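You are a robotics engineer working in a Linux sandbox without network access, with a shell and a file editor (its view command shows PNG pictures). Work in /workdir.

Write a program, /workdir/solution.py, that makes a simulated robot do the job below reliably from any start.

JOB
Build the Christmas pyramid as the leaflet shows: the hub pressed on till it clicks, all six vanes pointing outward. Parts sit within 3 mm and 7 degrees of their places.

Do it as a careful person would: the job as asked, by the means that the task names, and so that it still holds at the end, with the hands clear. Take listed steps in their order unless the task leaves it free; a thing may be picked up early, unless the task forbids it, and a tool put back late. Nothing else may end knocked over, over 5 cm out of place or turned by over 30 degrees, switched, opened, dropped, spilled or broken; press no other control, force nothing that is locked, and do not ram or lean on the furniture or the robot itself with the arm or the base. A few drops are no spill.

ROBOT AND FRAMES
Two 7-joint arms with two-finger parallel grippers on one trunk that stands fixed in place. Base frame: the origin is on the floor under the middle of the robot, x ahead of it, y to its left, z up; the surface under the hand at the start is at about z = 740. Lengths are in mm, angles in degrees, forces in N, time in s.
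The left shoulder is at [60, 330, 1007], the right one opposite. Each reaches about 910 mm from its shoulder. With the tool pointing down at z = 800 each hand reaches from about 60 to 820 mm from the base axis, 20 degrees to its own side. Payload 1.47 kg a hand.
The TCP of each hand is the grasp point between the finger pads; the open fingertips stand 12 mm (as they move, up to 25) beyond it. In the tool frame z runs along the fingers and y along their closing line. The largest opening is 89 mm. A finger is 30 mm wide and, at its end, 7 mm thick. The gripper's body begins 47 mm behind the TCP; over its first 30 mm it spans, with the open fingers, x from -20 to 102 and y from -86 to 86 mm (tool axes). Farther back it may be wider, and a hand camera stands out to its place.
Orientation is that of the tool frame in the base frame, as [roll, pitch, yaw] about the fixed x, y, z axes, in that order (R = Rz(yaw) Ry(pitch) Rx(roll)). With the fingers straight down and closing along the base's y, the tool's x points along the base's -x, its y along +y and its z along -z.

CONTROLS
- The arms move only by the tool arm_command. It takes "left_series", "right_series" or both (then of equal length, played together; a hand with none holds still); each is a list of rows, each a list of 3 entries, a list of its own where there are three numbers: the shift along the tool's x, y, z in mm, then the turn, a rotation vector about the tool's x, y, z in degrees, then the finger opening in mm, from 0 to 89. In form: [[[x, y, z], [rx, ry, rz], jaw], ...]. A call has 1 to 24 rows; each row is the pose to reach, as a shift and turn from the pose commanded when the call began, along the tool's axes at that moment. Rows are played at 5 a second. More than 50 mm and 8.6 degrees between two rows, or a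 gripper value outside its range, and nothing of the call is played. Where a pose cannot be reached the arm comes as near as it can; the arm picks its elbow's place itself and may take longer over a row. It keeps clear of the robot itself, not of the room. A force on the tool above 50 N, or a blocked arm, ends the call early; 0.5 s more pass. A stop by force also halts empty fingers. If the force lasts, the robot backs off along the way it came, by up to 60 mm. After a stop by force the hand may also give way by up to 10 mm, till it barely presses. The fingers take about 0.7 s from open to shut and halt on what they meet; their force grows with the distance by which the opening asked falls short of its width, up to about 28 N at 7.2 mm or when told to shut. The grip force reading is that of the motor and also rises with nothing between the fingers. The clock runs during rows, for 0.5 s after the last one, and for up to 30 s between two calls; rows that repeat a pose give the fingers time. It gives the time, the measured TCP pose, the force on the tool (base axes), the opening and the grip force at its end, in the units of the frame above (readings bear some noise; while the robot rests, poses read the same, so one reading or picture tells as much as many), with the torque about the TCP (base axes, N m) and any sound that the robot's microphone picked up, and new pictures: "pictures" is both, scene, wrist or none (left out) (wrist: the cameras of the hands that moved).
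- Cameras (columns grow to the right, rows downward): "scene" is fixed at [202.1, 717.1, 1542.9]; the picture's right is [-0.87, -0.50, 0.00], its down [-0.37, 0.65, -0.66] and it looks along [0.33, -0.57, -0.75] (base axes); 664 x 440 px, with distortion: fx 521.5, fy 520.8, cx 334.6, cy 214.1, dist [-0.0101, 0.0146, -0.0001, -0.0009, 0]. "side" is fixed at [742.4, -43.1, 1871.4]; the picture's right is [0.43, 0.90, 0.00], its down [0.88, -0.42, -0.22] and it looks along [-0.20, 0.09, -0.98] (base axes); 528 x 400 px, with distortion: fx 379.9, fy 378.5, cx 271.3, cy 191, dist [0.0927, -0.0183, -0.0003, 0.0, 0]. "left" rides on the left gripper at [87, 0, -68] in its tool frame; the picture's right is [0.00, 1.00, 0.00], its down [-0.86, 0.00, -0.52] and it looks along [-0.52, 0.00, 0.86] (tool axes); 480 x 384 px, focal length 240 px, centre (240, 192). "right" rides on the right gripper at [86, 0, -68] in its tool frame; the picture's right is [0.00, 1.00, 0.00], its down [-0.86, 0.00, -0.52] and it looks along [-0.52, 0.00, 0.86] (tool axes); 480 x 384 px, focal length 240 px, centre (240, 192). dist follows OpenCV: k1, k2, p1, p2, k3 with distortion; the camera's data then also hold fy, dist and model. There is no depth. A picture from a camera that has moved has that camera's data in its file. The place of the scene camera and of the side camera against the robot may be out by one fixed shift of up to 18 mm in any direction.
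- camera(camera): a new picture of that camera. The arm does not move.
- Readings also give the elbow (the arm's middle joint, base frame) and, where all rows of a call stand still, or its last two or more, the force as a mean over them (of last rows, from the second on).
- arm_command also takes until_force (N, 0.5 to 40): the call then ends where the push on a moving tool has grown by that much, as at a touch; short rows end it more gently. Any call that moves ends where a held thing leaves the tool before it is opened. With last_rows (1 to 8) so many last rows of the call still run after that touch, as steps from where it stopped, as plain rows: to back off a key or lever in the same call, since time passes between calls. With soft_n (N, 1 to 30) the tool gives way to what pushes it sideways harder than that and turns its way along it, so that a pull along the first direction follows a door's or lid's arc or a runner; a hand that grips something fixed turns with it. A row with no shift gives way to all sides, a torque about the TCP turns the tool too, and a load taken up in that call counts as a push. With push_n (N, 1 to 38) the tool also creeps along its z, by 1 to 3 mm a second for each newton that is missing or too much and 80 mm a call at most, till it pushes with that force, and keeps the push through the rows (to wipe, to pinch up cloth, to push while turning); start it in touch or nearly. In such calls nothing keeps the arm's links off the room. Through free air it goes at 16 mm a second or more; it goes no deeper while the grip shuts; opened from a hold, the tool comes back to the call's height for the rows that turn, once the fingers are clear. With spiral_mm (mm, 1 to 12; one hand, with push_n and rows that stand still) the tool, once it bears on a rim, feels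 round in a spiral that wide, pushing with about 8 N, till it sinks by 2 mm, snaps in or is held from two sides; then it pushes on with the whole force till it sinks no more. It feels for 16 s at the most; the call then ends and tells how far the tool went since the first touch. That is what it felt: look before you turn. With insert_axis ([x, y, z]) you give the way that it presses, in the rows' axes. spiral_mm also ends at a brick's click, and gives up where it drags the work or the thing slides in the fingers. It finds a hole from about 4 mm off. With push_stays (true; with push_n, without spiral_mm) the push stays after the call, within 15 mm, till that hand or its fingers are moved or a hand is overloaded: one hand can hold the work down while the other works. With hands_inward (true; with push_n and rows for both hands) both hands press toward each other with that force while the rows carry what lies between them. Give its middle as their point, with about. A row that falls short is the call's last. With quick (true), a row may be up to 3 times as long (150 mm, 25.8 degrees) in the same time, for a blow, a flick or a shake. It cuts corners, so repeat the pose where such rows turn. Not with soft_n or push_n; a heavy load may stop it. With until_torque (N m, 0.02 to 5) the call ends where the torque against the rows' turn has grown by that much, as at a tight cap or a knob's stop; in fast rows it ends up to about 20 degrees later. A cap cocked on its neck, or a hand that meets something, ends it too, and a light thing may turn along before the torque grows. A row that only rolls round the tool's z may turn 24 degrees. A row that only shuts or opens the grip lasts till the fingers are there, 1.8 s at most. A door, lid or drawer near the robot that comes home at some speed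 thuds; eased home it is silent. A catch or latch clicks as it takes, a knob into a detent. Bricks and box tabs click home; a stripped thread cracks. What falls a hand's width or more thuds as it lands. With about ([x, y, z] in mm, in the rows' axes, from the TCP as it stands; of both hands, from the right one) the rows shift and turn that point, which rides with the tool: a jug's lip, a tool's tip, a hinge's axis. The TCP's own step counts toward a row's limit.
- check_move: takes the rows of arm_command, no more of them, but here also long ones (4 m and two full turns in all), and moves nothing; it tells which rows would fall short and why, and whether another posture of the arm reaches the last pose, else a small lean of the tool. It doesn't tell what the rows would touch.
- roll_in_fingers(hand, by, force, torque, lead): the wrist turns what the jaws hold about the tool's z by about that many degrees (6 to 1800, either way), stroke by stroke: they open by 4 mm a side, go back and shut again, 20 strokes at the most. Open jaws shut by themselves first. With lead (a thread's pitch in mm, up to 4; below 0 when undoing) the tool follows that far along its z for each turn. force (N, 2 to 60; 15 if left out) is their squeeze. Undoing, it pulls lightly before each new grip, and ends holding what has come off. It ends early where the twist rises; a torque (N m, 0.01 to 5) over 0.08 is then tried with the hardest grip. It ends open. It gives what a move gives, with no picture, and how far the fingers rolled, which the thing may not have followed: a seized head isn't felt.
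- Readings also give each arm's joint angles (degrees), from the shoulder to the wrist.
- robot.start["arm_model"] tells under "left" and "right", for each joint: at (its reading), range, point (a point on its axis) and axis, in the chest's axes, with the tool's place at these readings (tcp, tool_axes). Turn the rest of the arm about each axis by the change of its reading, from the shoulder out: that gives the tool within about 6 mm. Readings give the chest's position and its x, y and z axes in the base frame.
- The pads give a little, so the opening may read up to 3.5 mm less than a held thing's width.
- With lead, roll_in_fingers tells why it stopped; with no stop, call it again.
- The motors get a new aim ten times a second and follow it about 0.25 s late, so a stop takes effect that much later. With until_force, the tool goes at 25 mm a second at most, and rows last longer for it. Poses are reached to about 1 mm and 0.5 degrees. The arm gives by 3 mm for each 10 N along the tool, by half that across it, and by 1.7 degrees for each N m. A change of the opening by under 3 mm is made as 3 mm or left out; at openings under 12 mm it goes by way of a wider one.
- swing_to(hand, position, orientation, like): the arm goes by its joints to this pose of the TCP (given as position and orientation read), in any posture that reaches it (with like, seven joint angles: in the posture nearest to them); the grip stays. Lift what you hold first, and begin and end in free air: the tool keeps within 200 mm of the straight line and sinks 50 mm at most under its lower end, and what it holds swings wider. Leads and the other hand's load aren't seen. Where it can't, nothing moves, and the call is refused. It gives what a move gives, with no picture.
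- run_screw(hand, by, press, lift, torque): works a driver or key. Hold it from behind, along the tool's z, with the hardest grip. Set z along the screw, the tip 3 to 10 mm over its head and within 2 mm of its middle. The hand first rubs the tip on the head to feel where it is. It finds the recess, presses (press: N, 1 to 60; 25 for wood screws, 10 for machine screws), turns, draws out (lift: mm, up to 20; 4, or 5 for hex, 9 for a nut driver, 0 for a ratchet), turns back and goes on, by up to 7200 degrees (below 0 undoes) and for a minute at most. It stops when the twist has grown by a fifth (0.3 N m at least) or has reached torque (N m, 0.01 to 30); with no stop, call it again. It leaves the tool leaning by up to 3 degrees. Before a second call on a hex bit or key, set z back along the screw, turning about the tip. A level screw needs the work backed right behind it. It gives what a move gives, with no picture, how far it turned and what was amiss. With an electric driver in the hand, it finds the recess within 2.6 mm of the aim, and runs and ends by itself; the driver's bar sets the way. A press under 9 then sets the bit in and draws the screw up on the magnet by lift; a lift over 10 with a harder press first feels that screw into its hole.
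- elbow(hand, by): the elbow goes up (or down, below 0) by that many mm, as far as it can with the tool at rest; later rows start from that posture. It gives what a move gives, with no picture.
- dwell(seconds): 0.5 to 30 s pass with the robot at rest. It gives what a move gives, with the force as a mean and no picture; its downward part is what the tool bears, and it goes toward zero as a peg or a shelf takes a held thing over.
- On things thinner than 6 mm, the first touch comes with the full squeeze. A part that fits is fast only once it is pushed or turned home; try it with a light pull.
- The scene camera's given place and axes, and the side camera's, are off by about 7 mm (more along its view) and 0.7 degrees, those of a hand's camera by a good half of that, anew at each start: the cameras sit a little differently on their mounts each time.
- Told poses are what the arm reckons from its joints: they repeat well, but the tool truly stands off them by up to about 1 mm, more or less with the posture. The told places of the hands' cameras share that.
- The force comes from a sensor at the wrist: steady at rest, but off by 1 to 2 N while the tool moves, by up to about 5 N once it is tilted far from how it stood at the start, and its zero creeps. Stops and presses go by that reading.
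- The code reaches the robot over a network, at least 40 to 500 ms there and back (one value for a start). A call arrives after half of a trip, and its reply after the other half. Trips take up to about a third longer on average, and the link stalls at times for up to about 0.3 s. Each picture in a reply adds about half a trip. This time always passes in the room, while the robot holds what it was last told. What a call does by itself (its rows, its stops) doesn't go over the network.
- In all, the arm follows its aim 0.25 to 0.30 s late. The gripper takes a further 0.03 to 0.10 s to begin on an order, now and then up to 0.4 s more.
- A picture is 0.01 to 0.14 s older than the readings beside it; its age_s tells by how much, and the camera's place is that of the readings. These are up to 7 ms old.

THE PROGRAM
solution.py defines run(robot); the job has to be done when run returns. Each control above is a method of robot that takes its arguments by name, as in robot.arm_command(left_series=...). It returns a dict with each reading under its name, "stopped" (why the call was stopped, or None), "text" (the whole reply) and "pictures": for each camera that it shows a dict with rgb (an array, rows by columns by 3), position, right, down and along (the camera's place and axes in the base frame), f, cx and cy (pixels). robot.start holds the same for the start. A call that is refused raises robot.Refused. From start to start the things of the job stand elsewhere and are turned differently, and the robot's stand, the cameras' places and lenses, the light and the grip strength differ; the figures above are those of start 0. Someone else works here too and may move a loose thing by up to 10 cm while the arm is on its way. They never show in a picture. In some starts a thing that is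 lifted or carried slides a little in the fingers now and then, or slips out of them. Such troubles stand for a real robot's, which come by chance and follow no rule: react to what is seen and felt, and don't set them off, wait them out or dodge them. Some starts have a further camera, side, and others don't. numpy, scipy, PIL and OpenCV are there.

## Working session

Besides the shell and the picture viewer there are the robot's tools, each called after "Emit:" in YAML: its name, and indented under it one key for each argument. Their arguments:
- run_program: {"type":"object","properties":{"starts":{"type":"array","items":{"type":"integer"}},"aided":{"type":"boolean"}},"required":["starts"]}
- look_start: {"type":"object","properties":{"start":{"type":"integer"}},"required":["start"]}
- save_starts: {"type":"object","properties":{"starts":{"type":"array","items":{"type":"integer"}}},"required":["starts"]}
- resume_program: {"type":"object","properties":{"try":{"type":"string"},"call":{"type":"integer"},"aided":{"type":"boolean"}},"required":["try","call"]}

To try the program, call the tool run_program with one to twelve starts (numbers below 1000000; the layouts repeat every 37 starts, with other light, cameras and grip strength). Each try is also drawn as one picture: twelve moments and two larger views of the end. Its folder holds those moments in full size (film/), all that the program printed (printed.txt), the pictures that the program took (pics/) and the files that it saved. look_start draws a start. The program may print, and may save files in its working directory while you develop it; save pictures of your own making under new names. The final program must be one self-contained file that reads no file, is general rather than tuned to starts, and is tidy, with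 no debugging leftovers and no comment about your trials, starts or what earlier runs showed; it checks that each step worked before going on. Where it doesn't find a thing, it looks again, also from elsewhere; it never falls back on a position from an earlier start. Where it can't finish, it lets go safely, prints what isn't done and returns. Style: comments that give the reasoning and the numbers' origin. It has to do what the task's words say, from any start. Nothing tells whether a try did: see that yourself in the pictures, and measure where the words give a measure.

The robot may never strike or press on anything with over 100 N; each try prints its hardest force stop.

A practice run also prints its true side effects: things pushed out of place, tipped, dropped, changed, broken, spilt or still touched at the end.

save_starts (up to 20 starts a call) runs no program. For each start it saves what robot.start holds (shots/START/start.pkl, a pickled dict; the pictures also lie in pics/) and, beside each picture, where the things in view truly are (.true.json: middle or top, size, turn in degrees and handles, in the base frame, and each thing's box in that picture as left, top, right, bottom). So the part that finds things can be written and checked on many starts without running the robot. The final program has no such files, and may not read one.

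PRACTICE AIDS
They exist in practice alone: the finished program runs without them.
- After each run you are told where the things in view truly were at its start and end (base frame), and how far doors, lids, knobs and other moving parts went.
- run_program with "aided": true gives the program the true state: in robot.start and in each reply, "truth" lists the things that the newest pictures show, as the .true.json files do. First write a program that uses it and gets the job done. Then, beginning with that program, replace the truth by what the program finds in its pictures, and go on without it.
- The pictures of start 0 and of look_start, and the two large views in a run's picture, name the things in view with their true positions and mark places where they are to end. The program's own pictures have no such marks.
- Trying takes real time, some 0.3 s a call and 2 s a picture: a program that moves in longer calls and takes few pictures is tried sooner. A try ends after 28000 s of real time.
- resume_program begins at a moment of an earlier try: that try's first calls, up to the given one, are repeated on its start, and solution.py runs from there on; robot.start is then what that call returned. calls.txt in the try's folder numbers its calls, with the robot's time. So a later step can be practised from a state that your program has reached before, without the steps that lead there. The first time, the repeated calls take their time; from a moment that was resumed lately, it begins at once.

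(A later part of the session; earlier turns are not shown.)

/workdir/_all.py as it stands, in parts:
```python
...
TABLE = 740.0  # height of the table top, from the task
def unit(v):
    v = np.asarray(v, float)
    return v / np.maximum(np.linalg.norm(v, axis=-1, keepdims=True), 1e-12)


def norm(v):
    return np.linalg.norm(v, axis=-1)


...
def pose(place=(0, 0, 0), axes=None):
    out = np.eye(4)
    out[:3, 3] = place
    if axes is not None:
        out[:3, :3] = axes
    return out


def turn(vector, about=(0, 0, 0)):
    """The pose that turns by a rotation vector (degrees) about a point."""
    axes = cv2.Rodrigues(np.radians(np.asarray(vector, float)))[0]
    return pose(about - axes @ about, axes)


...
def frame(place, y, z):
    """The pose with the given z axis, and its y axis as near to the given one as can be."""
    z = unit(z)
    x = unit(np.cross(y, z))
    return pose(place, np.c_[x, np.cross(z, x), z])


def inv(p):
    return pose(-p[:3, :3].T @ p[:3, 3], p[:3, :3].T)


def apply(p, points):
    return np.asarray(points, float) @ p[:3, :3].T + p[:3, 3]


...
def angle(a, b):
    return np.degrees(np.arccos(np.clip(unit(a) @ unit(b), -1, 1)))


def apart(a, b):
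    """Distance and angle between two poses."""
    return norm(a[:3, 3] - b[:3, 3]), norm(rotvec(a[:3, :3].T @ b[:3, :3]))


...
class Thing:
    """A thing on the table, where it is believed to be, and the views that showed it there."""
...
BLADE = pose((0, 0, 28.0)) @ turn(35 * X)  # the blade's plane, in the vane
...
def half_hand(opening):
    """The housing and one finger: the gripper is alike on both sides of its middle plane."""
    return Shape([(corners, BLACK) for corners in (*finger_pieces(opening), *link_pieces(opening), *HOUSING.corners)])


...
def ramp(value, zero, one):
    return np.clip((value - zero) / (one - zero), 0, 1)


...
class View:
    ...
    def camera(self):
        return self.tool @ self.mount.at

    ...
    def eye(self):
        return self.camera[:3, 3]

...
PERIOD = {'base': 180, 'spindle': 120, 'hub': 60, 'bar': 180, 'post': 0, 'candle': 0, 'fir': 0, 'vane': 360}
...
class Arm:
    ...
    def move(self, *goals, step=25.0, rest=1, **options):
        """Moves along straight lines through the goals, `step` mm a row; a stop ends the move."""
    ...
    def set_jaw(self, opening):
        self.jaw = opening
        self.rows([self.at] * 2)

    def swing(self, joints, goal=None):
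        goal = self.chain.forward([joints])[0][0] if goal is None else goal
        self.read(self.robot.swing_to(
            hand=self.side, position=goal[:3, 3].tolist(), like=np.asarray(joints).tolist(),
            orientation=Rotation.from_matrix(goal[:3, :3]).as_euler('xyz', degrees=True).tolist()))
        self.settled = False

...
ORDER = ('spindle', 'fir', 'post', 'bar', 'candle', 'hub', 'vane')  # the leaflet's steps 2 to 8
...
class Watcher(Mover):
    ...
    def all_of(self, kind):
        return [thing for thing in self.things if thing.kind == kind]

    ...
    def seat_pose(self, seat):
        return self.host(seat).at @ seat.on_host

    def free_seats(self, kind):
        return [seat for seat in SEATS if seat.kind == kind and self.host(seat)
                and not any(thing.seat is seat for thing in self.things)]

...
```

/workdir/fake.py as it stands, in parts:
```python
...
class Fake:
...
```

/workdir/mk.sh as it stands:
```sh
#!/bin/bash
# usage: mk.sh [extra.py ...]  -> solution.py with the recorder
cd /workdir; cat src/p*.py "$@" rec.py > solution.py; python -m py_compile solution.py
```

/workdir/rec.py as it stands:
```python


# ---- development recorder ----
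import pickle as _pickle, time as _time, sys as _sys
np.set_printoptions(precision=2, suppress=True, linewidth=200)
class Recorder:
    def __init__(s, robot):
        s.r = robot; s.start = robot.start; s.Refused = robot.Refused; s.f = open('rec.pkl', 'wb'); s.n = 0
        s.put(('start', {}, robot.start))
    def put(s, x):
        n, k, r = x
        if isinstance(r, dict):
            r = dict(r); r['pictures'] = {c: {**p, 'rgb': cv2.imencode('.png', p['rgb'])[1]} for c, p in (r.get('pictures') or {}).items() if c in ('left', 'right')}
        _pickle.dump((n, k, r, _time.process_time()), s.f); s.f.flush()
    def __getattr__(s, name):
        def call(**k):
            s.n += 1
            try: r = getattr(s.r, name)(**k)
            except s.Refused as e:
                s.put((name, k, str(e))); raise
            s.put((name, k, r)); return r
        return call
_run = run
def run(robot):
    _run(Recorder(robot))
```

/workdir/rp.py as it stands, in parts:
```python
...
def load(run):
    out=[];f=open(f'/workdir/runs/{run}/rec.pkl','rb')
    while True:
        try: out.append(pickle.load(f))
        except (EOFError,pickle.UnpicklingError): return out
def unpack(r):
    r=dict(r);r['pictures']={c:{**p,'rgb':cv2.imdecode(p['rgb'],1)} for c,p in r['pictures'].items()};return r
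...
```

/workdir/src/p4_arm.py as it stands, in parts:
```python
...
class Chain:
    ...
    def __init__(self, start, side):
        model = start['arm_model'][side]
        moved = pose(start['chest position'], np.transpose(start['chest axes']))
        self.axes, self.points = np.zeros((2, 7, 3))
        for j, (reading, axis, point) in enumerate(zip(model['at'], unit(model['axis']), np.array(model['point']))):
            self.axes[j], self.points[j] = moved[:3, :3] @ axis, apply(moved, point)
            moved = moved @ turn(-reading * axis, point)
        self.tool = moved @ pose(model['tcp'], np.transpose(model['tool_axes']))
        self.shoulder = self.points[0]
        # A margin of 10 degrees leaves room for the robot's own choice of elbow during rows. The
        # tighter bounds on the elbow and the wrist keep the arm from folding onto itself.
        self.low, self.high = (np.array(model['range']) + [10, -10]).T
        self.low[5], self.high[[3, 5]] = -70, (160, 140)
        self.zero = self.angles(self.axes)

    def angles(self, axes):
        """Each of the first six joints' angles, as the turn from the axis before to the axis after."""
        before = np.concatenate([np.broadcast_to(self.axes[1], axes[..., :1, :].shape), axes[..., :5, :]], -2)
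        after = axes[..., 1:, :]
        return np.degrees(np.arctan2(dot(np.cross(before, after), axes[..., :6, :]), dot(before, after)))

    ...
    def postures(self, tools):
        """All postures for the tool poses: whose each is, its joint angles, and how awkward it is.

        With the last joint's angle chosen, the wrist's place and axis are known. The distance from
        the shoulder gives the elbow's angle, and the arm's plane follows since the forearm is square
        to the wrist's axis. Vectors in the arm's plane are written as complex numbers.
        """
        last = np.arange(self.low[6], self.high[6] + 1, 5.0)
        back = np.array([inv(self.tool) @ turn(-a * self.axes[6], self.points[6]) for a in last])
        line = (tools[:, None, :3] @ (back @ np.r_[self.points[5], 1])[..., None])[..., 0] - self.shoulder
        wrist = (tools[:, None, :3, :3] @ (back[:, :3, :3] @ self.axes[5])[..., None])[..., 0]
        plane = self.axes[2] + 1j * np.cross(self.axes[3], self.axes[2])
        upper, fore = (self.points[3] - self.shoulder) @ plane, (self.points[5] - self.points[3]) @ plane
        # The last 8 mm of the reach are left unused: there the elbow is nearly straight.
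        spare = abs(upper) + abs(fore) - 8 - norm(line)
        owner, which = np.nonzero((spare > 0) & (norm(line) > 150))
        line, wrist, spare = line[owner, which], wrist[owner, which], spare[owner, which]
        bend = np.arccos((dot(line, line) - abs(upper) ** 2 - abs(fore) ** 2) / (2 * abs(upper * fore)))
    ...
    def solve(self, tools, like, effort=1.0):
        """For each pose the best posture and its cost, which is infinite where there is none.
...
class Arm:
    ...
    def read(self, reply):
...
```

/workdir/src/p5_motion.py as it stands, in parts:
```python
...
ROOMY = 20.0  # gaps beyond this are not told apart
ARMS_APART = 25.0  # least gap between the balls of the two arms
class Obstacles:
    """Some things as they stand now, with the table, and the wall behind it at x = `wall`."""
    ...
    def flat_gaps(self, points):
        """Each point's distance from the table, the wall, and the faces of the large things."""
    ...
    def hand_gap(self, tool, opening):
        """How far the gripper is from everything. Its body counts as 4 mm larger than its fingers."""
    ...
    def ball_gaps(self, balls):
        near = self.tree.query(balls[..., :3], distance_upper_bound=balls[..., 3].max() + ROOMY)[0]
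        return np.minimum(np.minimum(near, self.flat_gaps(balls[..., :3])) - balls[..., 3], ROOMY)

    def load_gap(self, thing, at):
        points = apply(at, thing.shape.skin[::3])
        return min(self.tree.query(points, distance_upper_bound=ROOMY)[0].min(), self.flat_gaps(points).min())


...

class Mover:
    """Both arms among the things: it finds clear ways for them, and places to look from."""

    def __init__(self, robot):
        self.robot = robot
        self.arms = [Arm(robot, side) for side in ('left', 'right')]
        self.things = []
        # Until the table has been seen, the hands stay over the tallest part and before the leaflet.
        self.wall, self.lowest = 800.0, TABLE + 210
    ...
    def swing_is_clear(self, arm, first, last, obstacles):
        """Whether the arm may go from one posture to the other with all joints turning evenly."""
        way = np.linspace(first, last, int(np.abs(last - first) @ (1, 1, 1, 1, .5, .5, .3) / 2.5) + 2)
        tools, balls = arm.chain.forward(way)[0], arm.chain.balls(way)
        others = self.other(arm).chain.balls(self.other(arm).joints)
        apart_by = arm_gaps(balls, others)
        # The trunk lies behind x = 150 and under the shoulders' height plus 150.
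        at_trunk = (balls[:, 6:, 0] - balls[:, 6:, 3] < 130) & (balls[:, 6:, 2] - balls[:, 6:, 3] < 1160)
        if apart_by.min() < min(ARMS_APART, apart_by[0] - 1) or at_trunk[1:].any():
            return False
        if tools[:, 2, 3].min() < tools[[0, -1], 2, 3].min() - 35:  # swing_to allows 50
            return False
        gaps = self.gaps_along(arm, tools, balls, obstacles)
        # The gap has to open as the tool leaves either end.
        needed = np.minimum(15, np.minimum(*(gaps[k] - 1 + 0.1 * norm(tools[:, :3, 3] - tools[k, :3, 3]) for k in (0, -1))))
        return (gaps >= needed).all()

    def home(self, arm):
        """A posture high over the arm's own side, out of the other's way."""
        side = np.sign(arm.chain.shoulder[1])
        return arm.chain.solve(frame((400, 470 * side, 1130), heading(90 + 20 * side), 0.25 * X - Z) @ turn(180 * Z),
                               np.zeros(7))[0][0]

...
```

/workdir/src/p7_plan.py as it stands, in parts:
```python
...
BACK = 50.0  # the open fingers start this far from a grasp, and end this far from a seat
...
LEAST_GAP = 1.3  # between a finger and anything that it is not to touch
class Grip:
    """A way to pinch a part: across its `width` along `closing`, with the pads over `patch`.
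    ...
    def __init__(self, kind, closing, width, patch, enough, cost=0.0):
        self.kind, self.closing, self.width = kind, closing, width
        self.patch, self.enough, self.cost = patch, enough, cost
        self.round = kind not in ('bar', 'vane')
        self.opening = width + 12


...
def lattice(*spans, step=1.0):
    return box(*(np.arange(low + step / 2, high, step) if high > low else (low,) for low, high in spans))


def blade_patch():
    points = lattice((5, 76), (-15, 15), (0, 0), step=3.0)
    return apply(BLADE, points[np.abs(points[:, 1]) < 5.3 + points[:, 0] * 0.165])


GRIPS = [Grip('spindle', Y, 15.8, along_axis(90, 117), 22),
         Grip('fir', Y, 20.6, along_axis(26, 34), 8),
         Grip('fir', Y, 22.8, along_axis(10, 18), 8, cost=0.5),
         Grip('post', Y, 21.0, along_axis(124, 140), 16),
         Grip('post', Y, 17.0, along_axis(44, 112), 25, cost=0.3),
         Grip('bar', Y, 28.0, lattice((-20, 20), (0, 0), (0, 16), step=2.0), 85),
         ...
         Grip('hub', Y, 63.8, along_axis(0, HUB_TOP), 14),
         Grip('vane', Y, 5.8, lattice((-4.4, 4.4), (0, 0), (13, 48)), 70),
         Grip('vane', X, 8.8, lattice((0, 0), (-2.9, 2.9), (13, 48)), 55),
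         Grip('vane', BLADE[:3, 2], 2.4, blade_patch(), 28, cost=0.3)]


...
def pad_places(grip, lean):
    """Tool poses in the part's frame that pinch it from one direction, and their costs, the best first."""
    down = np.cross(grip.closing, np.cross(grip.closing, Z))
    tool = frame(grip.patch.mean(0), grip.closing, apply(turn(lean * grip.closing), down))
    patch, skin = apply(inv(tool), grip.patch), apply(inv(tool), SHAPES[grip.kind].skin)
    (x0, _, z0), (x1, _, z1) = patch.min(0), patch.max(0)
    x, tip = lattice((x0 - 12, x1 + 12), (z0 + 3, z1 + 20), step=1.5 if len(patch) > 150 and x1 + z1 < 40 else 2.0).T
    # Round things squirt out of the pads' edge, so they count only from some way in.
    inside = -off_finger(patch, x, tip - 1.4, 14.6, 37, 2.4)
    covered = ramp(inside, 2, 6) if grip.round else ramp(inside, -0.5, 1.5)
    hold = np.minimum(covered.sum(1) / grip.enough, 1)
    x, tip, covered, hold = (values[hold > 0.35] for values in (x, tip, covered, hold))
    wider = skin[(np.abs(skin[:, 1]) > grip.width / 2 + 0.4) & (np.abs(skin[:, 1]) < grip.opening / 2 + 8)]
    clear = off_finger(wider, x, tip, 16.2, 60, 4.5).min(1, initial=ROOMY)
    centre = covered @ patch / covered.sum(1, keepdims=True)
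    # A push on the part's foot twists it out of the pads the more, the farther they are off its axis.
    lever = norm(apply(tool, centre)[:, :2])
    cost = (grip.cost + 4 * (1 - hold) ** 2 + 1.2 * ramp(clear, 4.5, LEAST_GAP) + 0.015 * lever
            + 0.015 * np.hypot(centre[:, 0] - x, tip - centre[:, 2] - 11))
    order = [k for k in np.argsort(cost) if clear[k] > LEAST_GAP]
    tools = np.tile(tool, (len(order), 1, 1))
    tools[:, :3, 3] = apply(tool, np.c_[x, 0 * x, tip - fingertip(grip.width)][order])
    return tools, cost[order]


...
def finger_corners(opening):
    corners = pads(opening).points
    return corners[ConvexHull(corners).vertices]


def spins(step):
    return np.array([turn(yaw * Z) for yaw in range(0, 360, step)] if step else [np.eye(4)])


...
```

```bash
cd /workdir; python - <<'E'
s=open('src/p7_plan.py').read()
s=s[:s.index("def spins(step)")]
s=s.replace("""         Grip('vane', Y, 5.8, lattice((-4.4, 4.4), (0, 0), (13, 48)), 70),
         Grip('vane', X, 8.8, lattice((0, 0), (-2.9, 2.9), (13, 48)), 55),
         Grip('vane', BLADE[:3, 2], 2.4, blade_patch(), 28, cost=0.3)]
""","""         *(Grip('vane', way * Y, 5.8, lattice((-4.4, 4.4), (0, 0), (13, 48)), 70) for way in (1, -1)),
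         *(Grip('vane', way * X, 8.8, lattice((0, 0), (-2.9, 2.9), (13, 48)), 55) for way in (1, -1)),
         *(Grip('vane', way * BLADE[:3, 2], 2.4, blade_patch(), 28, cost=0.3) for way in (1, -1))]
""")
s=s.replace("""        self.opening = width + 12
""","""        self.opening, self.release = width + 12, width + 8
        self.leans = range(-180, 180, 10) if kind == 'vane' else range(-90, 91, 15)
""")
s=s.replace("step=1.5 if len(patch) > 150 and x1 + z1 < 40 else 2.0","step=1.0 + grip.coarse")
s=s.replace("""        self.round = kind not in ('bar', 'vane')
""","""        self.round = kind not in ('bar', 'vane')
        self.coarse = kind != 'vane' or width < 5  # only a vane's stem has to be met to the millimetre
""")
s+='''def spins(step, first=0):
    return np.array([turn(yaw * Z) for yaw in range(first, 360, step)])


def unlike_grasps(grip, lean, at, obstacles):
    """Yields a few grasps of the part at a pose, with their costs, whose fingers clear what it lies on."""
    grasps, costs = pad_places(grip, lean)
    tools = at @ grasps
    corners = finger_corners(round(grip.opening)) @ tools[:, :3, :3].transpose(0, 2, 1) + tools[:, None, :3, 3]
    left = corners[..., 2].min(1, initial=np.inf) > TABLE + LEAST_GAP
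    left[left] = obstacles.flat_gaps(corners[left]).min(1) > LEAST_GAP
    for spacing in (3, 3, 4, 5, 7, 10, 10):
        if left.any():
            k = left.argmax()
            left &= norm(grasps[:, :3, 3] - grasps[k, :3, 3]) > spacing
            yield grasps[k], costs[k]


class End:
    """One end of a carry: the part's pose and the tool's, in a seat or else where it is picked up."""

    def __init__(self, at, seat, tool, joints, cost):
        self.at, self.seat, self.tool, self.joints, self.cost = at, seat, tool, joints, cost
        self.rise = 45.0 + (seat.depth if seat else 5)  # from there up the part may be swung
        self.way_out = -tool[:3, 2]  # of the open fingers

    @property
    def ready(self):
        return pose(BACK * self.way_out) @ self.tool

    @property
    def top(self):
        return pose(self.rise * Z) @ self.tool


class Plan:
    def __init__(self, cost, arm, part, grip, lean, pick, place):
        self.cost, self.arm, self.part, self.grip, self.lean = cost, arm, part, grip, lean
        self.pick, self.place = pick, place


class Planner(Watcher):
    """Searches parts, grasps, arms and seats for the carry that is firmest and has the most room."""

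    def ends(self, arm, spots, grasp, effort=0.3):
        """Those of the (pose, seat) spots that the arm reaches with a grasp, the easiest first."""
        tools = np.array([at for at, _ in spots]) @ grasp
        down = np.flatnonzero(tools[:, 2, 2] < 0.3)
        ends = []
        for k, joints, cost in zip(down, *arm.chain.solve(tools[down], arm.joints, effort)):
            at, seat = spots[k]
            if seat:
                # The hand's own camera should have the part's foot in its picture, and near.
                foot = apply(inv(tools[k] @ arm.mount.at), at[:3, 3])
                cost += 1.2 * ramp(abs(np.degrees(np.arctan2(foot[1], foot[2])) + 3), 28, 38) + norm(foot) / 400
            if np.isfinite(cost):
                ends.append(End(at, seat, tools[k], joints, cost + 0.5 * (1 + tools[k, 2, 2])))
        return sorted(ends, key=lambda end: end.cost)

    def tightness(self, arm, end, part, grip, obstacles):
        """The cost of the gaps on the ways into and out of an end; infinite if one is too small."""
        def gap(things, way, distances, opening):
            least = ROOMY
            for distance in distances:
                if least > LEAST_GAP:
                    least = min(least, things.hand_gap(pose(way * distance) @ end.tool, opening))
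            return least

        opening = grip.release if end.seat else grip.opening
        # Fingers may come near the table; in a seat they need room for the corrections too.
        least = gap(obstacles, Z, (0,), opening) - 0.5 * bool(end.seat)
        if least < LEAST_GAP:
            return np.inf
        least = min(least if end.seat else ROOMY, gap(obstacles, Z, (4, 14, 28, end.rise), grip.width))
        if least < LEAST_GAP:
            return np.inf
        own = Obstacles([Thing(part.kind, end.at)], np.inf, -np.inf)
        ways = [end.way_out, unit(end.way_out + Z), Z][:3 if end.way_out[2] < 0.95 else 1]
        gaps = [min(gap(obstacles, way, (4, 12, 25, BACK), opening), 3 * gap(own, way, (0, 8, 16, 30), opening) - 2)
                for way in ways]
        end.way_out = ways[np.argmax(np.minimum(gaps, 6))]
        least = min(least, max(gaps))
        if least < LEAST_GAP:
            return np.inf
        postures, costs = arm.chain.solve([end.tool, end.ready, end.top], end.joints, effort=10)
        if not np.isfinite(costs).all() or np.abs(postures - postures[0]).max() > 35:
            return np.inf
        balls = arm.chain.balls(postures)
        if obstacles.ball_gaps(balls[:, :-6]).min() < 0 or at_trunk(balls).any():
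            return np.inf
        end.postures = postures
        buried = 0 if end.seat else obstacles.load_gap(part, pose(18 * Z) @ end.at) < 1.5
        return 1.5 * ramp(least, 7, LEAST_GAP) + 2 * buried

    def best_end(self, arm, ends, part, grip, obstacles, most=np.inf):
        best = None
        for end in ends:
            if end.cost < most:
                end.cost += self.tightness(arm, end, part, grip, obstacles)
                if end.cost < most:
                    best, most = end, end.cost
        return best

    def carries(self, arm, part, grip, lean, picks, places, obstacles, effort):
        """Yields (cost, plan) for one direction of grasp; without a plan the cost is a lower bound."""
        grasps, costs = pad_places(grip, lean)
        picks = [(at, None) for at in picks if len(grasps) and (at @ grasps[0])[2, 2] < -0.15]
        if not picks:
            return
        yield costs[0], None
        roomiest = max((at for at, _ in picks), key=lambda at: apply(at @ grasps[0], finger_corners(round(grip.opening)))[:, 2].min())
        for grasp, cost in unlike_grasps(grip, lean, roomiest, obstacles):
            yield cost, None
            starts = self.ends(arm, picks, grasp, effort)
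            goals = starts and self.ends(arm, places, grasp)
            if not goals:
                return
            yield cost + starts[0].cost + goals[0].cost, None
            pick = self.best_end(arm, starts, part, grip, obstacles)
            if pick:
                yield cost + pick.cost + goals[0].cost, None
                place = self.best_end(arm, goals, part, grip, obstacles)
                if place:
                    yield cost + pick.cost + place.cost, Plan(cost + pick.cost + place.cost, arm, part, grip, lean, pick, place)

    def turns(self, part, seats):
        """Yields the part's poses that are alike to a grasp, each time with the like poses in the seats."""
        period, at = PERIOD[part.kind], part.at
        if not period:
            # A round part may be given any turn; with a level y, it can be pinched where it lies.
            at = frame(at[:3, 3], np.cross(at[:3, 2], Z if part.tilt > 3 else at[:3, 3] * (1, 1, 0)), at[:3, 2])
        for first in range(0, period, 15) if part.kind in ('spindle', 'hub') else (0,):
            alike = spins(period or 15, first)
            yield at @ alike, [(at, seat) for seat in seats for at in self.seat_pose(seat) @ alike]

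    def plan(self, parts, seats, like=None):
        """The best carry of one of the parts to one of the seats, or None. It may be `like` an earlier plan."""
        choices = [(like.arm, like.grip, like.lean)] if like else [
            (arm, grip, lean) for arm in self.arms for grip in GRIPS if grip.kind == parts[0].kind for lean in grip.leans]
        queue, best, count = [], None, itertools.count()
        for part in parts:
            obstacles = self.obstacles(part)
            for (arm, grip, lean), (picks, places) in itertools.product(choices, self.turns(part, seats)):
                queue.append((0, next(count), self.carries(arm, part, grip, lean, picks, places, obstacles, 8 if like else 0.3)))
        # The last few tenths are not worth their search.
        while queue and not (best and best.cost < queue[0][0] + 0.3):
            search = heapq.heappop(queue)[2]
            cost, plan = next(search, (None, None))
            if cost is not None:
                heapq.heappush(queue, (cost, next(count), search))
            if plan and not (best and best.cost < cost):
                best = plan
        return best
'''
open('src/p7_plan.py','w').write(s)
s=open('src/p5_motion.py').read()
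s=s.replace("""        # The trunk lies behind x = 150 and under the shoulders' height plus 150.
        at_trunk = (balls[:, 6:, 0] - balls[:, 6:, 3] < 130) & (balls[:, 6:, 2] - balls[:, 6:, 3] < 1160)
        if apart_by.min() < min(ARMS_APART, apart_by[0] - 1) or at_trunk[1:].any():""","""        if apart_by.min() < min(ARMS_APART, apart_by[0] - 1) or at_trunk(balls)[1:].any():""")
s=s.replace('''class Mover:''','''def at_trunk(balls):
    """Whether a wrist or hand is at the trunk, which lies behind x = 130 and up to 150 mm over the shoulders."""
    return ((balls[:, 6:, 0] - balls[:, 6:, 3] < 130) & (balls[:, 6:, 2] - balls[:, 6:, 3] < 1160)).any(1)


class Mover:''')
open('src/p5_motion.py','w').write(s)
s=open('src/p4_arm.py').read()
s=s.replace("""        last = np.arange(self.low[6], self.high[6] + 1, 5.0)
        back = np.array([inv(self.tool) @ turn(-a * self.axes[6], self.points[6]) for a in last])
""","""        last, back = self.last, self.back
""")
s=s.replace("""        self.zero = self.angles(self.axes)
""","""        self.zero = self.angles(self.axes)
        self.last = np.arange(self.low[6], self.high[6] + 1, 5.0)
        self.back = np.array([inv(self.tool) @ turn(-a * self.axes[6], self.points[6]) for a in self.last])
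""")
open('src/p4_arm.py','w').write(s)
E
cat > t5.py <<'E'
from rp import *
from fake import Fake
def world(i):
    run=[r for r in glob.glob('runs/0*') if int(r.split('start')[1])%37==i and os.path.exists(r+'/rec.pkl')][0]
    start=unpack(pickle.load(open(run+'/rec.pkl','rb'))[2]);m=Planner(Fake(start));w=pickle.load(open(f'worlds/{i}.pkl','rb'))
    m.things=[Thing(k,a) for k,a in w['things']];m.table=w['table'];m.lowest=TABLE;m.wall=m.table[1,0]-10
    for a in m.arms: a.joints=m.home(a)
    return m
def show(p):
    g=p.grip
    return f"{p.arm.side[0]} w{g.width:.0f} l{p.lean} c{p.cost:.1f}({p.cost-p.pick.cost-p.place.cost:.1f},{p.pick.cost:.1f},{p.place.cost:.1f}) t{angle(p.pick.tool[:3,2],-Z):.0f}/{angle(p.place.tool[:3,2],-Z):.0f}"
if __name__=='__main__':
  for i in map(int,sys.argv[2:]):
    m=world(i);print('==',i,np.round(m.all_of('base')[0].at[:2,3]))
    for kind in ORDER:
        o=[]
        while m.free_seats(kind):
            parts=[t for t in m.all_of(kind) if not t.seat];t0=time.time()
            if kind not in sys.argv[1] and sys.argv[1]!='all' or not parts:
                s=m.free_seats(kind)[0]
                if not parts: parts=[Thing(kind,np.eye(4))];m.things+=parts
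                parts[0].at=m.seat_pose(s);parts[0].seat=s;continue
            p=m.plan(parts,m.free_seats(kind))
            if not p:
                o.append('NONE %.0fs '%(time.time()-t0)+' '.join(f'{np.round(t.middle)} t{t.tilt:.0f} y{t.at[2,1]:.1f}' for t in parts));s=m.free_seats(kind)[0];parts[0].at=m.seat_pose(s);parts[0].seat=s;continue
            o.append(show(p)+' T%.0f %.0fs'%(p.part.tilt,time.time()-t0))
            p.part.at=m.seat_pose(p.place.seat);p.part.seat=p.place.seat
        if o: print(kind,' | '.join(o),flush=True)
E
export OMP_NUM_THREADS=1 OPENBLAS_NUM_THREADS=1; (timeout 500 python t5.py all 1 > /tmp/b.txt 2>&1 &); timeout 500 python t5.py all 0; sleep 20; cat /tmp/b.txt
```

```text
== 0 [608.  76.]
== 1 [717. -41.]
Traceback (most recent call last):
  File "/workdir/t5.py", line 23, in <module>
    p=m.plan(parts,m.free_seats(kind))
  File "/workdir/_all.py", line 1729, in plan
    cost, plan = next(search, (None, None))
                 ~~~~^^^^^^^^^^^^^^^^^^^^^^
  File "/workdir/_all.py", line 1687, in carries
    grasps, costs = pad_places(grip, lean)
                    ~~~~~~~~~~^^^^^^^^^^^^
  File "/workdir/_all.py", line 1557, in pad_places
    x, tip = lattice((x0 - 12, x1 + 12), (z0 + 3, z1 + 20), step=1.0 + grip.coarse).T
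             ~~~~~~~^^^^^^^^^^^^^^^^^^^^^^^^^^^^^^^^^^^^^^^^^^^^^^^^^^^^^^^^^^^^^^^
  File "/workdir/_all.py", line 1522, in lattice
    return box(*(np.arange(low + step / 2, high, step) if high > low else (low,) for low, high in spans))
TypeError: box() missing 1 required positional argument: 'zs'Traceback (most recent call last):
  File "/workdir/t5.py", line 23, in <module>
    p=m.plan(parts,m.free_seats(kind))
  File "/workdir/_all.py", line 1729, in plan
    cost, plan = next(search, (None, None))
                 ~~~~^^^^^^^^^^^^^^^^^^^^^^
  File "/workdir/_all.py", line 1687, in carries
    grasps, costs = pad_places(grip, lean)
                    ~~~~~~~~~~^^^^^^^^^^^^
  File "/workdir/_all.py", line 1557, in pad_places
    x, tip = lattice((x0 - 12, x1 + 12), (z0 + 3, z1 + 20), step=1.0 + grip.coarse).T
             ~~~~~~~^^^^^^^^^^^^^^^^^^^^^^^^^^^^^^^^^^^^^^^^^^^^^^^^^^^^^^^^^^^^^^^
  File "/workdir/_all.py", line 1522, in lattice
    return box(*(np.arange(low + step / 2, high, step) if high > low else (low,) for low, high in spans))
TypeError: box() missing 1 required positional argument: 'zs'
```

```bash
cd /workdir; sed -i 's/x, tip = lattice((x0 - 12, x1 + 12), (z0 + 3, z1 + 20), step=1.0 + grip.coarse).T/x, _, tip = lattice((x0 - 12, x1 + 12), (0, 0), (z0 + 3, z1 + 20), step=1.0 + grip.coarse).T/' src/p7_plan.py
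export OMP_NUM_THREADS=1 OPENBLAS_NUM_THREADS=1; (timeout 500 python t5.py all 1 > /tmp/b.txt 2>&1 &); timeout 500 python t5.py all 0 2>&1 | tail -20; sleep 20; tail /tmp/b.txt
```

```text
== 0 [608.  76.]
spindle l w16 l30 c1.1(0.1,0.2,0.8) t30/30 T0 8s
fir l w21 l-30 c1.9(0.7,0.2,1.1) t30/30 T1 30s | l w21 l-30 c2.0(0.7,0.2,1.1) t30/30 T0 14s | NONE 3s [627. 205. 752.] t94 y1.0
post l w21 l-15 c0.8(0.0,0.1,0.7) t15/15 T0 1s | l w21 l-15 c0.9(0.0,0.1,0.8) t15/15 T0 1s
bar l w28 l0 c0.9(0.1,0.3,0.5) t1/0 T1 0s
candle l w14 l-15 c0.8(0.1,0.1,0.6) t15/15 T0 2s | l w14 l-15 c0.8(0.1,0.1,0.6) t15/15 T0 1s | l w14 l-15 c0.9(0.1,0.1,0.7) t15/15 T0 1s | r w14 l45 c1.3(0.0,0.4,0.9) t45/45 T0 6s
hub l w64 l0 c1.0(0.0,0.5,0.4) t0/0 T0 3s
vane r w9 l30 c2.0(0.1,0.2,1.7) t13/30 T43 9s | r w9 l40 c2.3(0.1,0.2,1.9) t5/40 T45 3s | l w9 l90 c3.9(0.6,0.7,2.6) t8/90 T87 3s | NONE 3s [ 426. -116.  751.] t87 y-1.0 [ 831. -195.  751.] t86 y-1.0 [ 468. -400.  751.] t84 y-1.0 | NONE 2s [ 831. -195.  751.] t86 y-1.0 [ 468. -400.  751.] t84 y-1.0 | NONE 0s [ 468. -400.  751.] t84 y-1.0
== 1 [717. -41.]
spindle l w16 l-45 c1.5(0.0,0.5,1.0) t45/45 T0 2s
fir l w21 l-30 c1.9(0.7,0.2,1.1) t30/30 T0 16s | l w21 l60 c2.9(0.8,0.6,1.5) t60/60 T0 19s | NONE 6s [746. 353. 769.] t0 y-0.0
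post l w21 l15 c1.0(0.0,0.1,0.8) t15/15 T0 1s | l w21 l30 c1.1(0.0,0.2,0.9) t30/30 T0 0s
bar r w28 l-30 c2.0(0.4,1.0,0.7) t30/30 T0 1s
candle l w14 l-15 c0.8(0.1,0.1,0.6) t15/15 T0 5s | l w14 l-15 c0.9(0.1,0.2,0.7) t15/15 T0 2s | r w14 l60 c1.7(0.0,0.5,1.2) t60/60 T0 10s | NONE 8s [668. 271. 781.] t0 y0.0
hub r w64 l15 c0.7(0.0,0.2,0.5) t15/15 T0 0s
vane r w6 l10 c1.0(0.1,0.2,0.7) t11/10 T1 7s | r w9 l-40 c3.6(0.9,0.9,1.8) t47/40 T86 5s | r w6 l50 c4.6(0.3,1.8,2.5) t61/50 T37 4s | NONE 1s [873. -43. 751.] t86 y-1.0 [ 583. -389.  751.] t87 y-1.0 [ 913. -380.  753.] t87 y-1.0 | NONE 1s [ 583. -389.  751.] t87 y-1.0 [ 913. -380.  753.] t87 y-1.0 | NONE 0s [ 913. -380.  753.] t87 y-1.0
```

```bash
cd /workdir; cat > x_meet.py <<'E'
def run(robot):
    m=Planner(robot);L,R=m.arms
    m.lowest=900
    def skin_gap(a,b,wa,wb):
        p=apply(inv(a)@b,np.vstack([half_hand(wb).skin,half_hand(wb).skin*[1,-1,1]]));p[:,1]=np.abs(p[:,1]);return half_hand(wa).gaps(p).min()
    for name,ang,cross in(('90x',45,90),('180x',85,90),('120p',60,0)):
        c=np.array([480,0,1020.]);s,k=np.sin(np.radians(ang)),np.cos(np.radians(ang))
        tl=frame(c,-X,(0,-s,-k));tr=frame(c,X,(0,s,-k))@turn(cross*Z)
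        for a in m.arms: a.set_jaw(20)
        d=next(d for d in range(0,100) if skin_gap(tl@pose(-d*Z),tr@pose(-d*Z),20,20)>4)
        for a,t in((L,tl),(R,tr)):
            g=t@pose(-(d+50)*Z);q,cost=a.chain.solve(g,a.joints);print(name,a.side,d,cost,q[0].round())
            try: a.swing(q[0],g)
            except robot.Refused as e: print('refused',e)
        for a,t in((L,tl),(R,tr)):
            g=t@pose(-d*Z);a.move(g,step=10,until_force=5);print(a.side,np.round(apart(a.at,g),1),a.stopped,a.text[:200].split('\n')[0],np.round(a.force,1))
        print('gap',skin_gap(L.at,R.at,20,20));robot.camera(camera='left')
        for a in m.arms: a.move(a.at@pose(-100*Z))
E
./mk.sh x_meet.py
```

```text
(no output)
```

Emit:
run_program:
  starts: [0]

```text
start 0: the program ran to its end; ended at 56 s after 33 calls; force stops 0; side effects: none; picture: runs/008_start0/film.png
truly, at the start (base frame, mm): pyramid base middle [608.0, 77.0, 760.0], turned -94.0 degrees; platter spindle middle [617.0, 450.0, 833.0], turned -9.0 degrees; little fir middle [476.0, 123.0, 770.0], turned 63.0 degrees; little fir middle [627.0, 206.0, 751.0], turned 178.0 degrees; little fir middle [432.0, 195.0, 770.0], turned -3.0 degrees; turned post middle [527.0, 342.0, 822.0], turned -94.0 degrees; turned post middle [523.0, 282.0, 822.0], turned -94.0 degrees; red bridge bar middle [423.0, 50.0, 748.0], turned -90.0 degrees; red candle middle [422.0, 410.0, 781.0], turned -94.0 degrees; red candle middle [418.0, 350.0, 781.0], turned -94.0 degrees; red candle middle [413.0, 290.0, 781.0], turned -94.0 degrees; red candle middle [477.0, 406.0, 781.0], turned -94.0 degrees; wooden vane middle [426.0, -116.0, 749.0], turned 72.0 degrees; wooden vane middle [368.0, -41.0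, 749.0], turned 84.0 degrees; wooden vane middle [635.0, -110.0, 760.0], turned -129.0 degrees; wooden vane middle [585.0, -360.0, 760.0], turned 28.0 degrees
truly, at the end (base frame, mm): pyramid base middle [608.0, 77.0, 760.0], turned -94.0 degrees; platter spindle middle [617.0, 450.0, 833.0], turned -9.0 degrees; little fir middle [476.0, 123.0, 770.0], turned 63.0 degrees; little fir middle [627.0, 206.0, 751.0], turned 178.0 degrees; little fir middle [432.0, 195.0, 770.0], turned -3.0 degrees; turned post middle [527.0, 342.0, 822.0], turned -94.0 degrees; turned post middle [523.0, 282.0, 822.0], turned -94.0 degrees; red bridge bar middle [423.0, 50.0, 748.0], turned -90.0 degrees; red candle middle [422.0, 410.0, 781.0], turned -94.0 degrees; red candle middle [418.0, 350.0, 781.0], turned -94.0 degrees; red candle middle [413.0, 290.0, 781.0], turned -94.0 degrees; red candle middle [477.0, 406.0, 781.0], turned -94.0 degrees; wooden vane middle [426.0, -116.0, 749.0], turned 72.0 degrees; wooden vane middle [368.0, -41.0, 749.0], turned 84.0 degrees; wooden vane middle [635.0, -110.0, 760.0], turned -129.0 degrees; wooden vane middle [585.0, -360.0, 760.0], turned 28.0 degrees
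90x left 44 [0.66] [ 51. -11. -33. 119.  42.  62. -90.]
90x right 44 [0.96] [  0.  -9.  14. 118.  50.  68.  -5.]
left [0.5 0.5] None t: 12.8 [ 0.2 -0.5  1.6]
right [0.6 0.4] None t: 16.7 [-0.5  0.1 -0.4]
gap 4.920525668324721
180x left 28 [1.76] [ -68.   13.   73.  132.   81.   74. -135.]
180x right 28 [1.47] [-67.  13.  73. 132.  81.  74. -45.]
left [0.8 0.1] None t: 31.5 [ 0.9 -0.8  1.9]
right [0.6 0.3] None t: 35.4 [-0.3  0.  -0.1]
gap 5.3340034468183966
120p left 35 [0.92] [ -57.  -15.   60.  125.   75.   81. -115.]
120p right 35 [1.12] [ -57.  -15.   60.  125.   75.   81. -115.]
left [0.6 0.4] None t: 48.4 [ 0.8 -0.8  2.3]
right [0.8 0.1] None t: 52.2 [-0.1  0.   0. ]
gap 3.745294536268517
```

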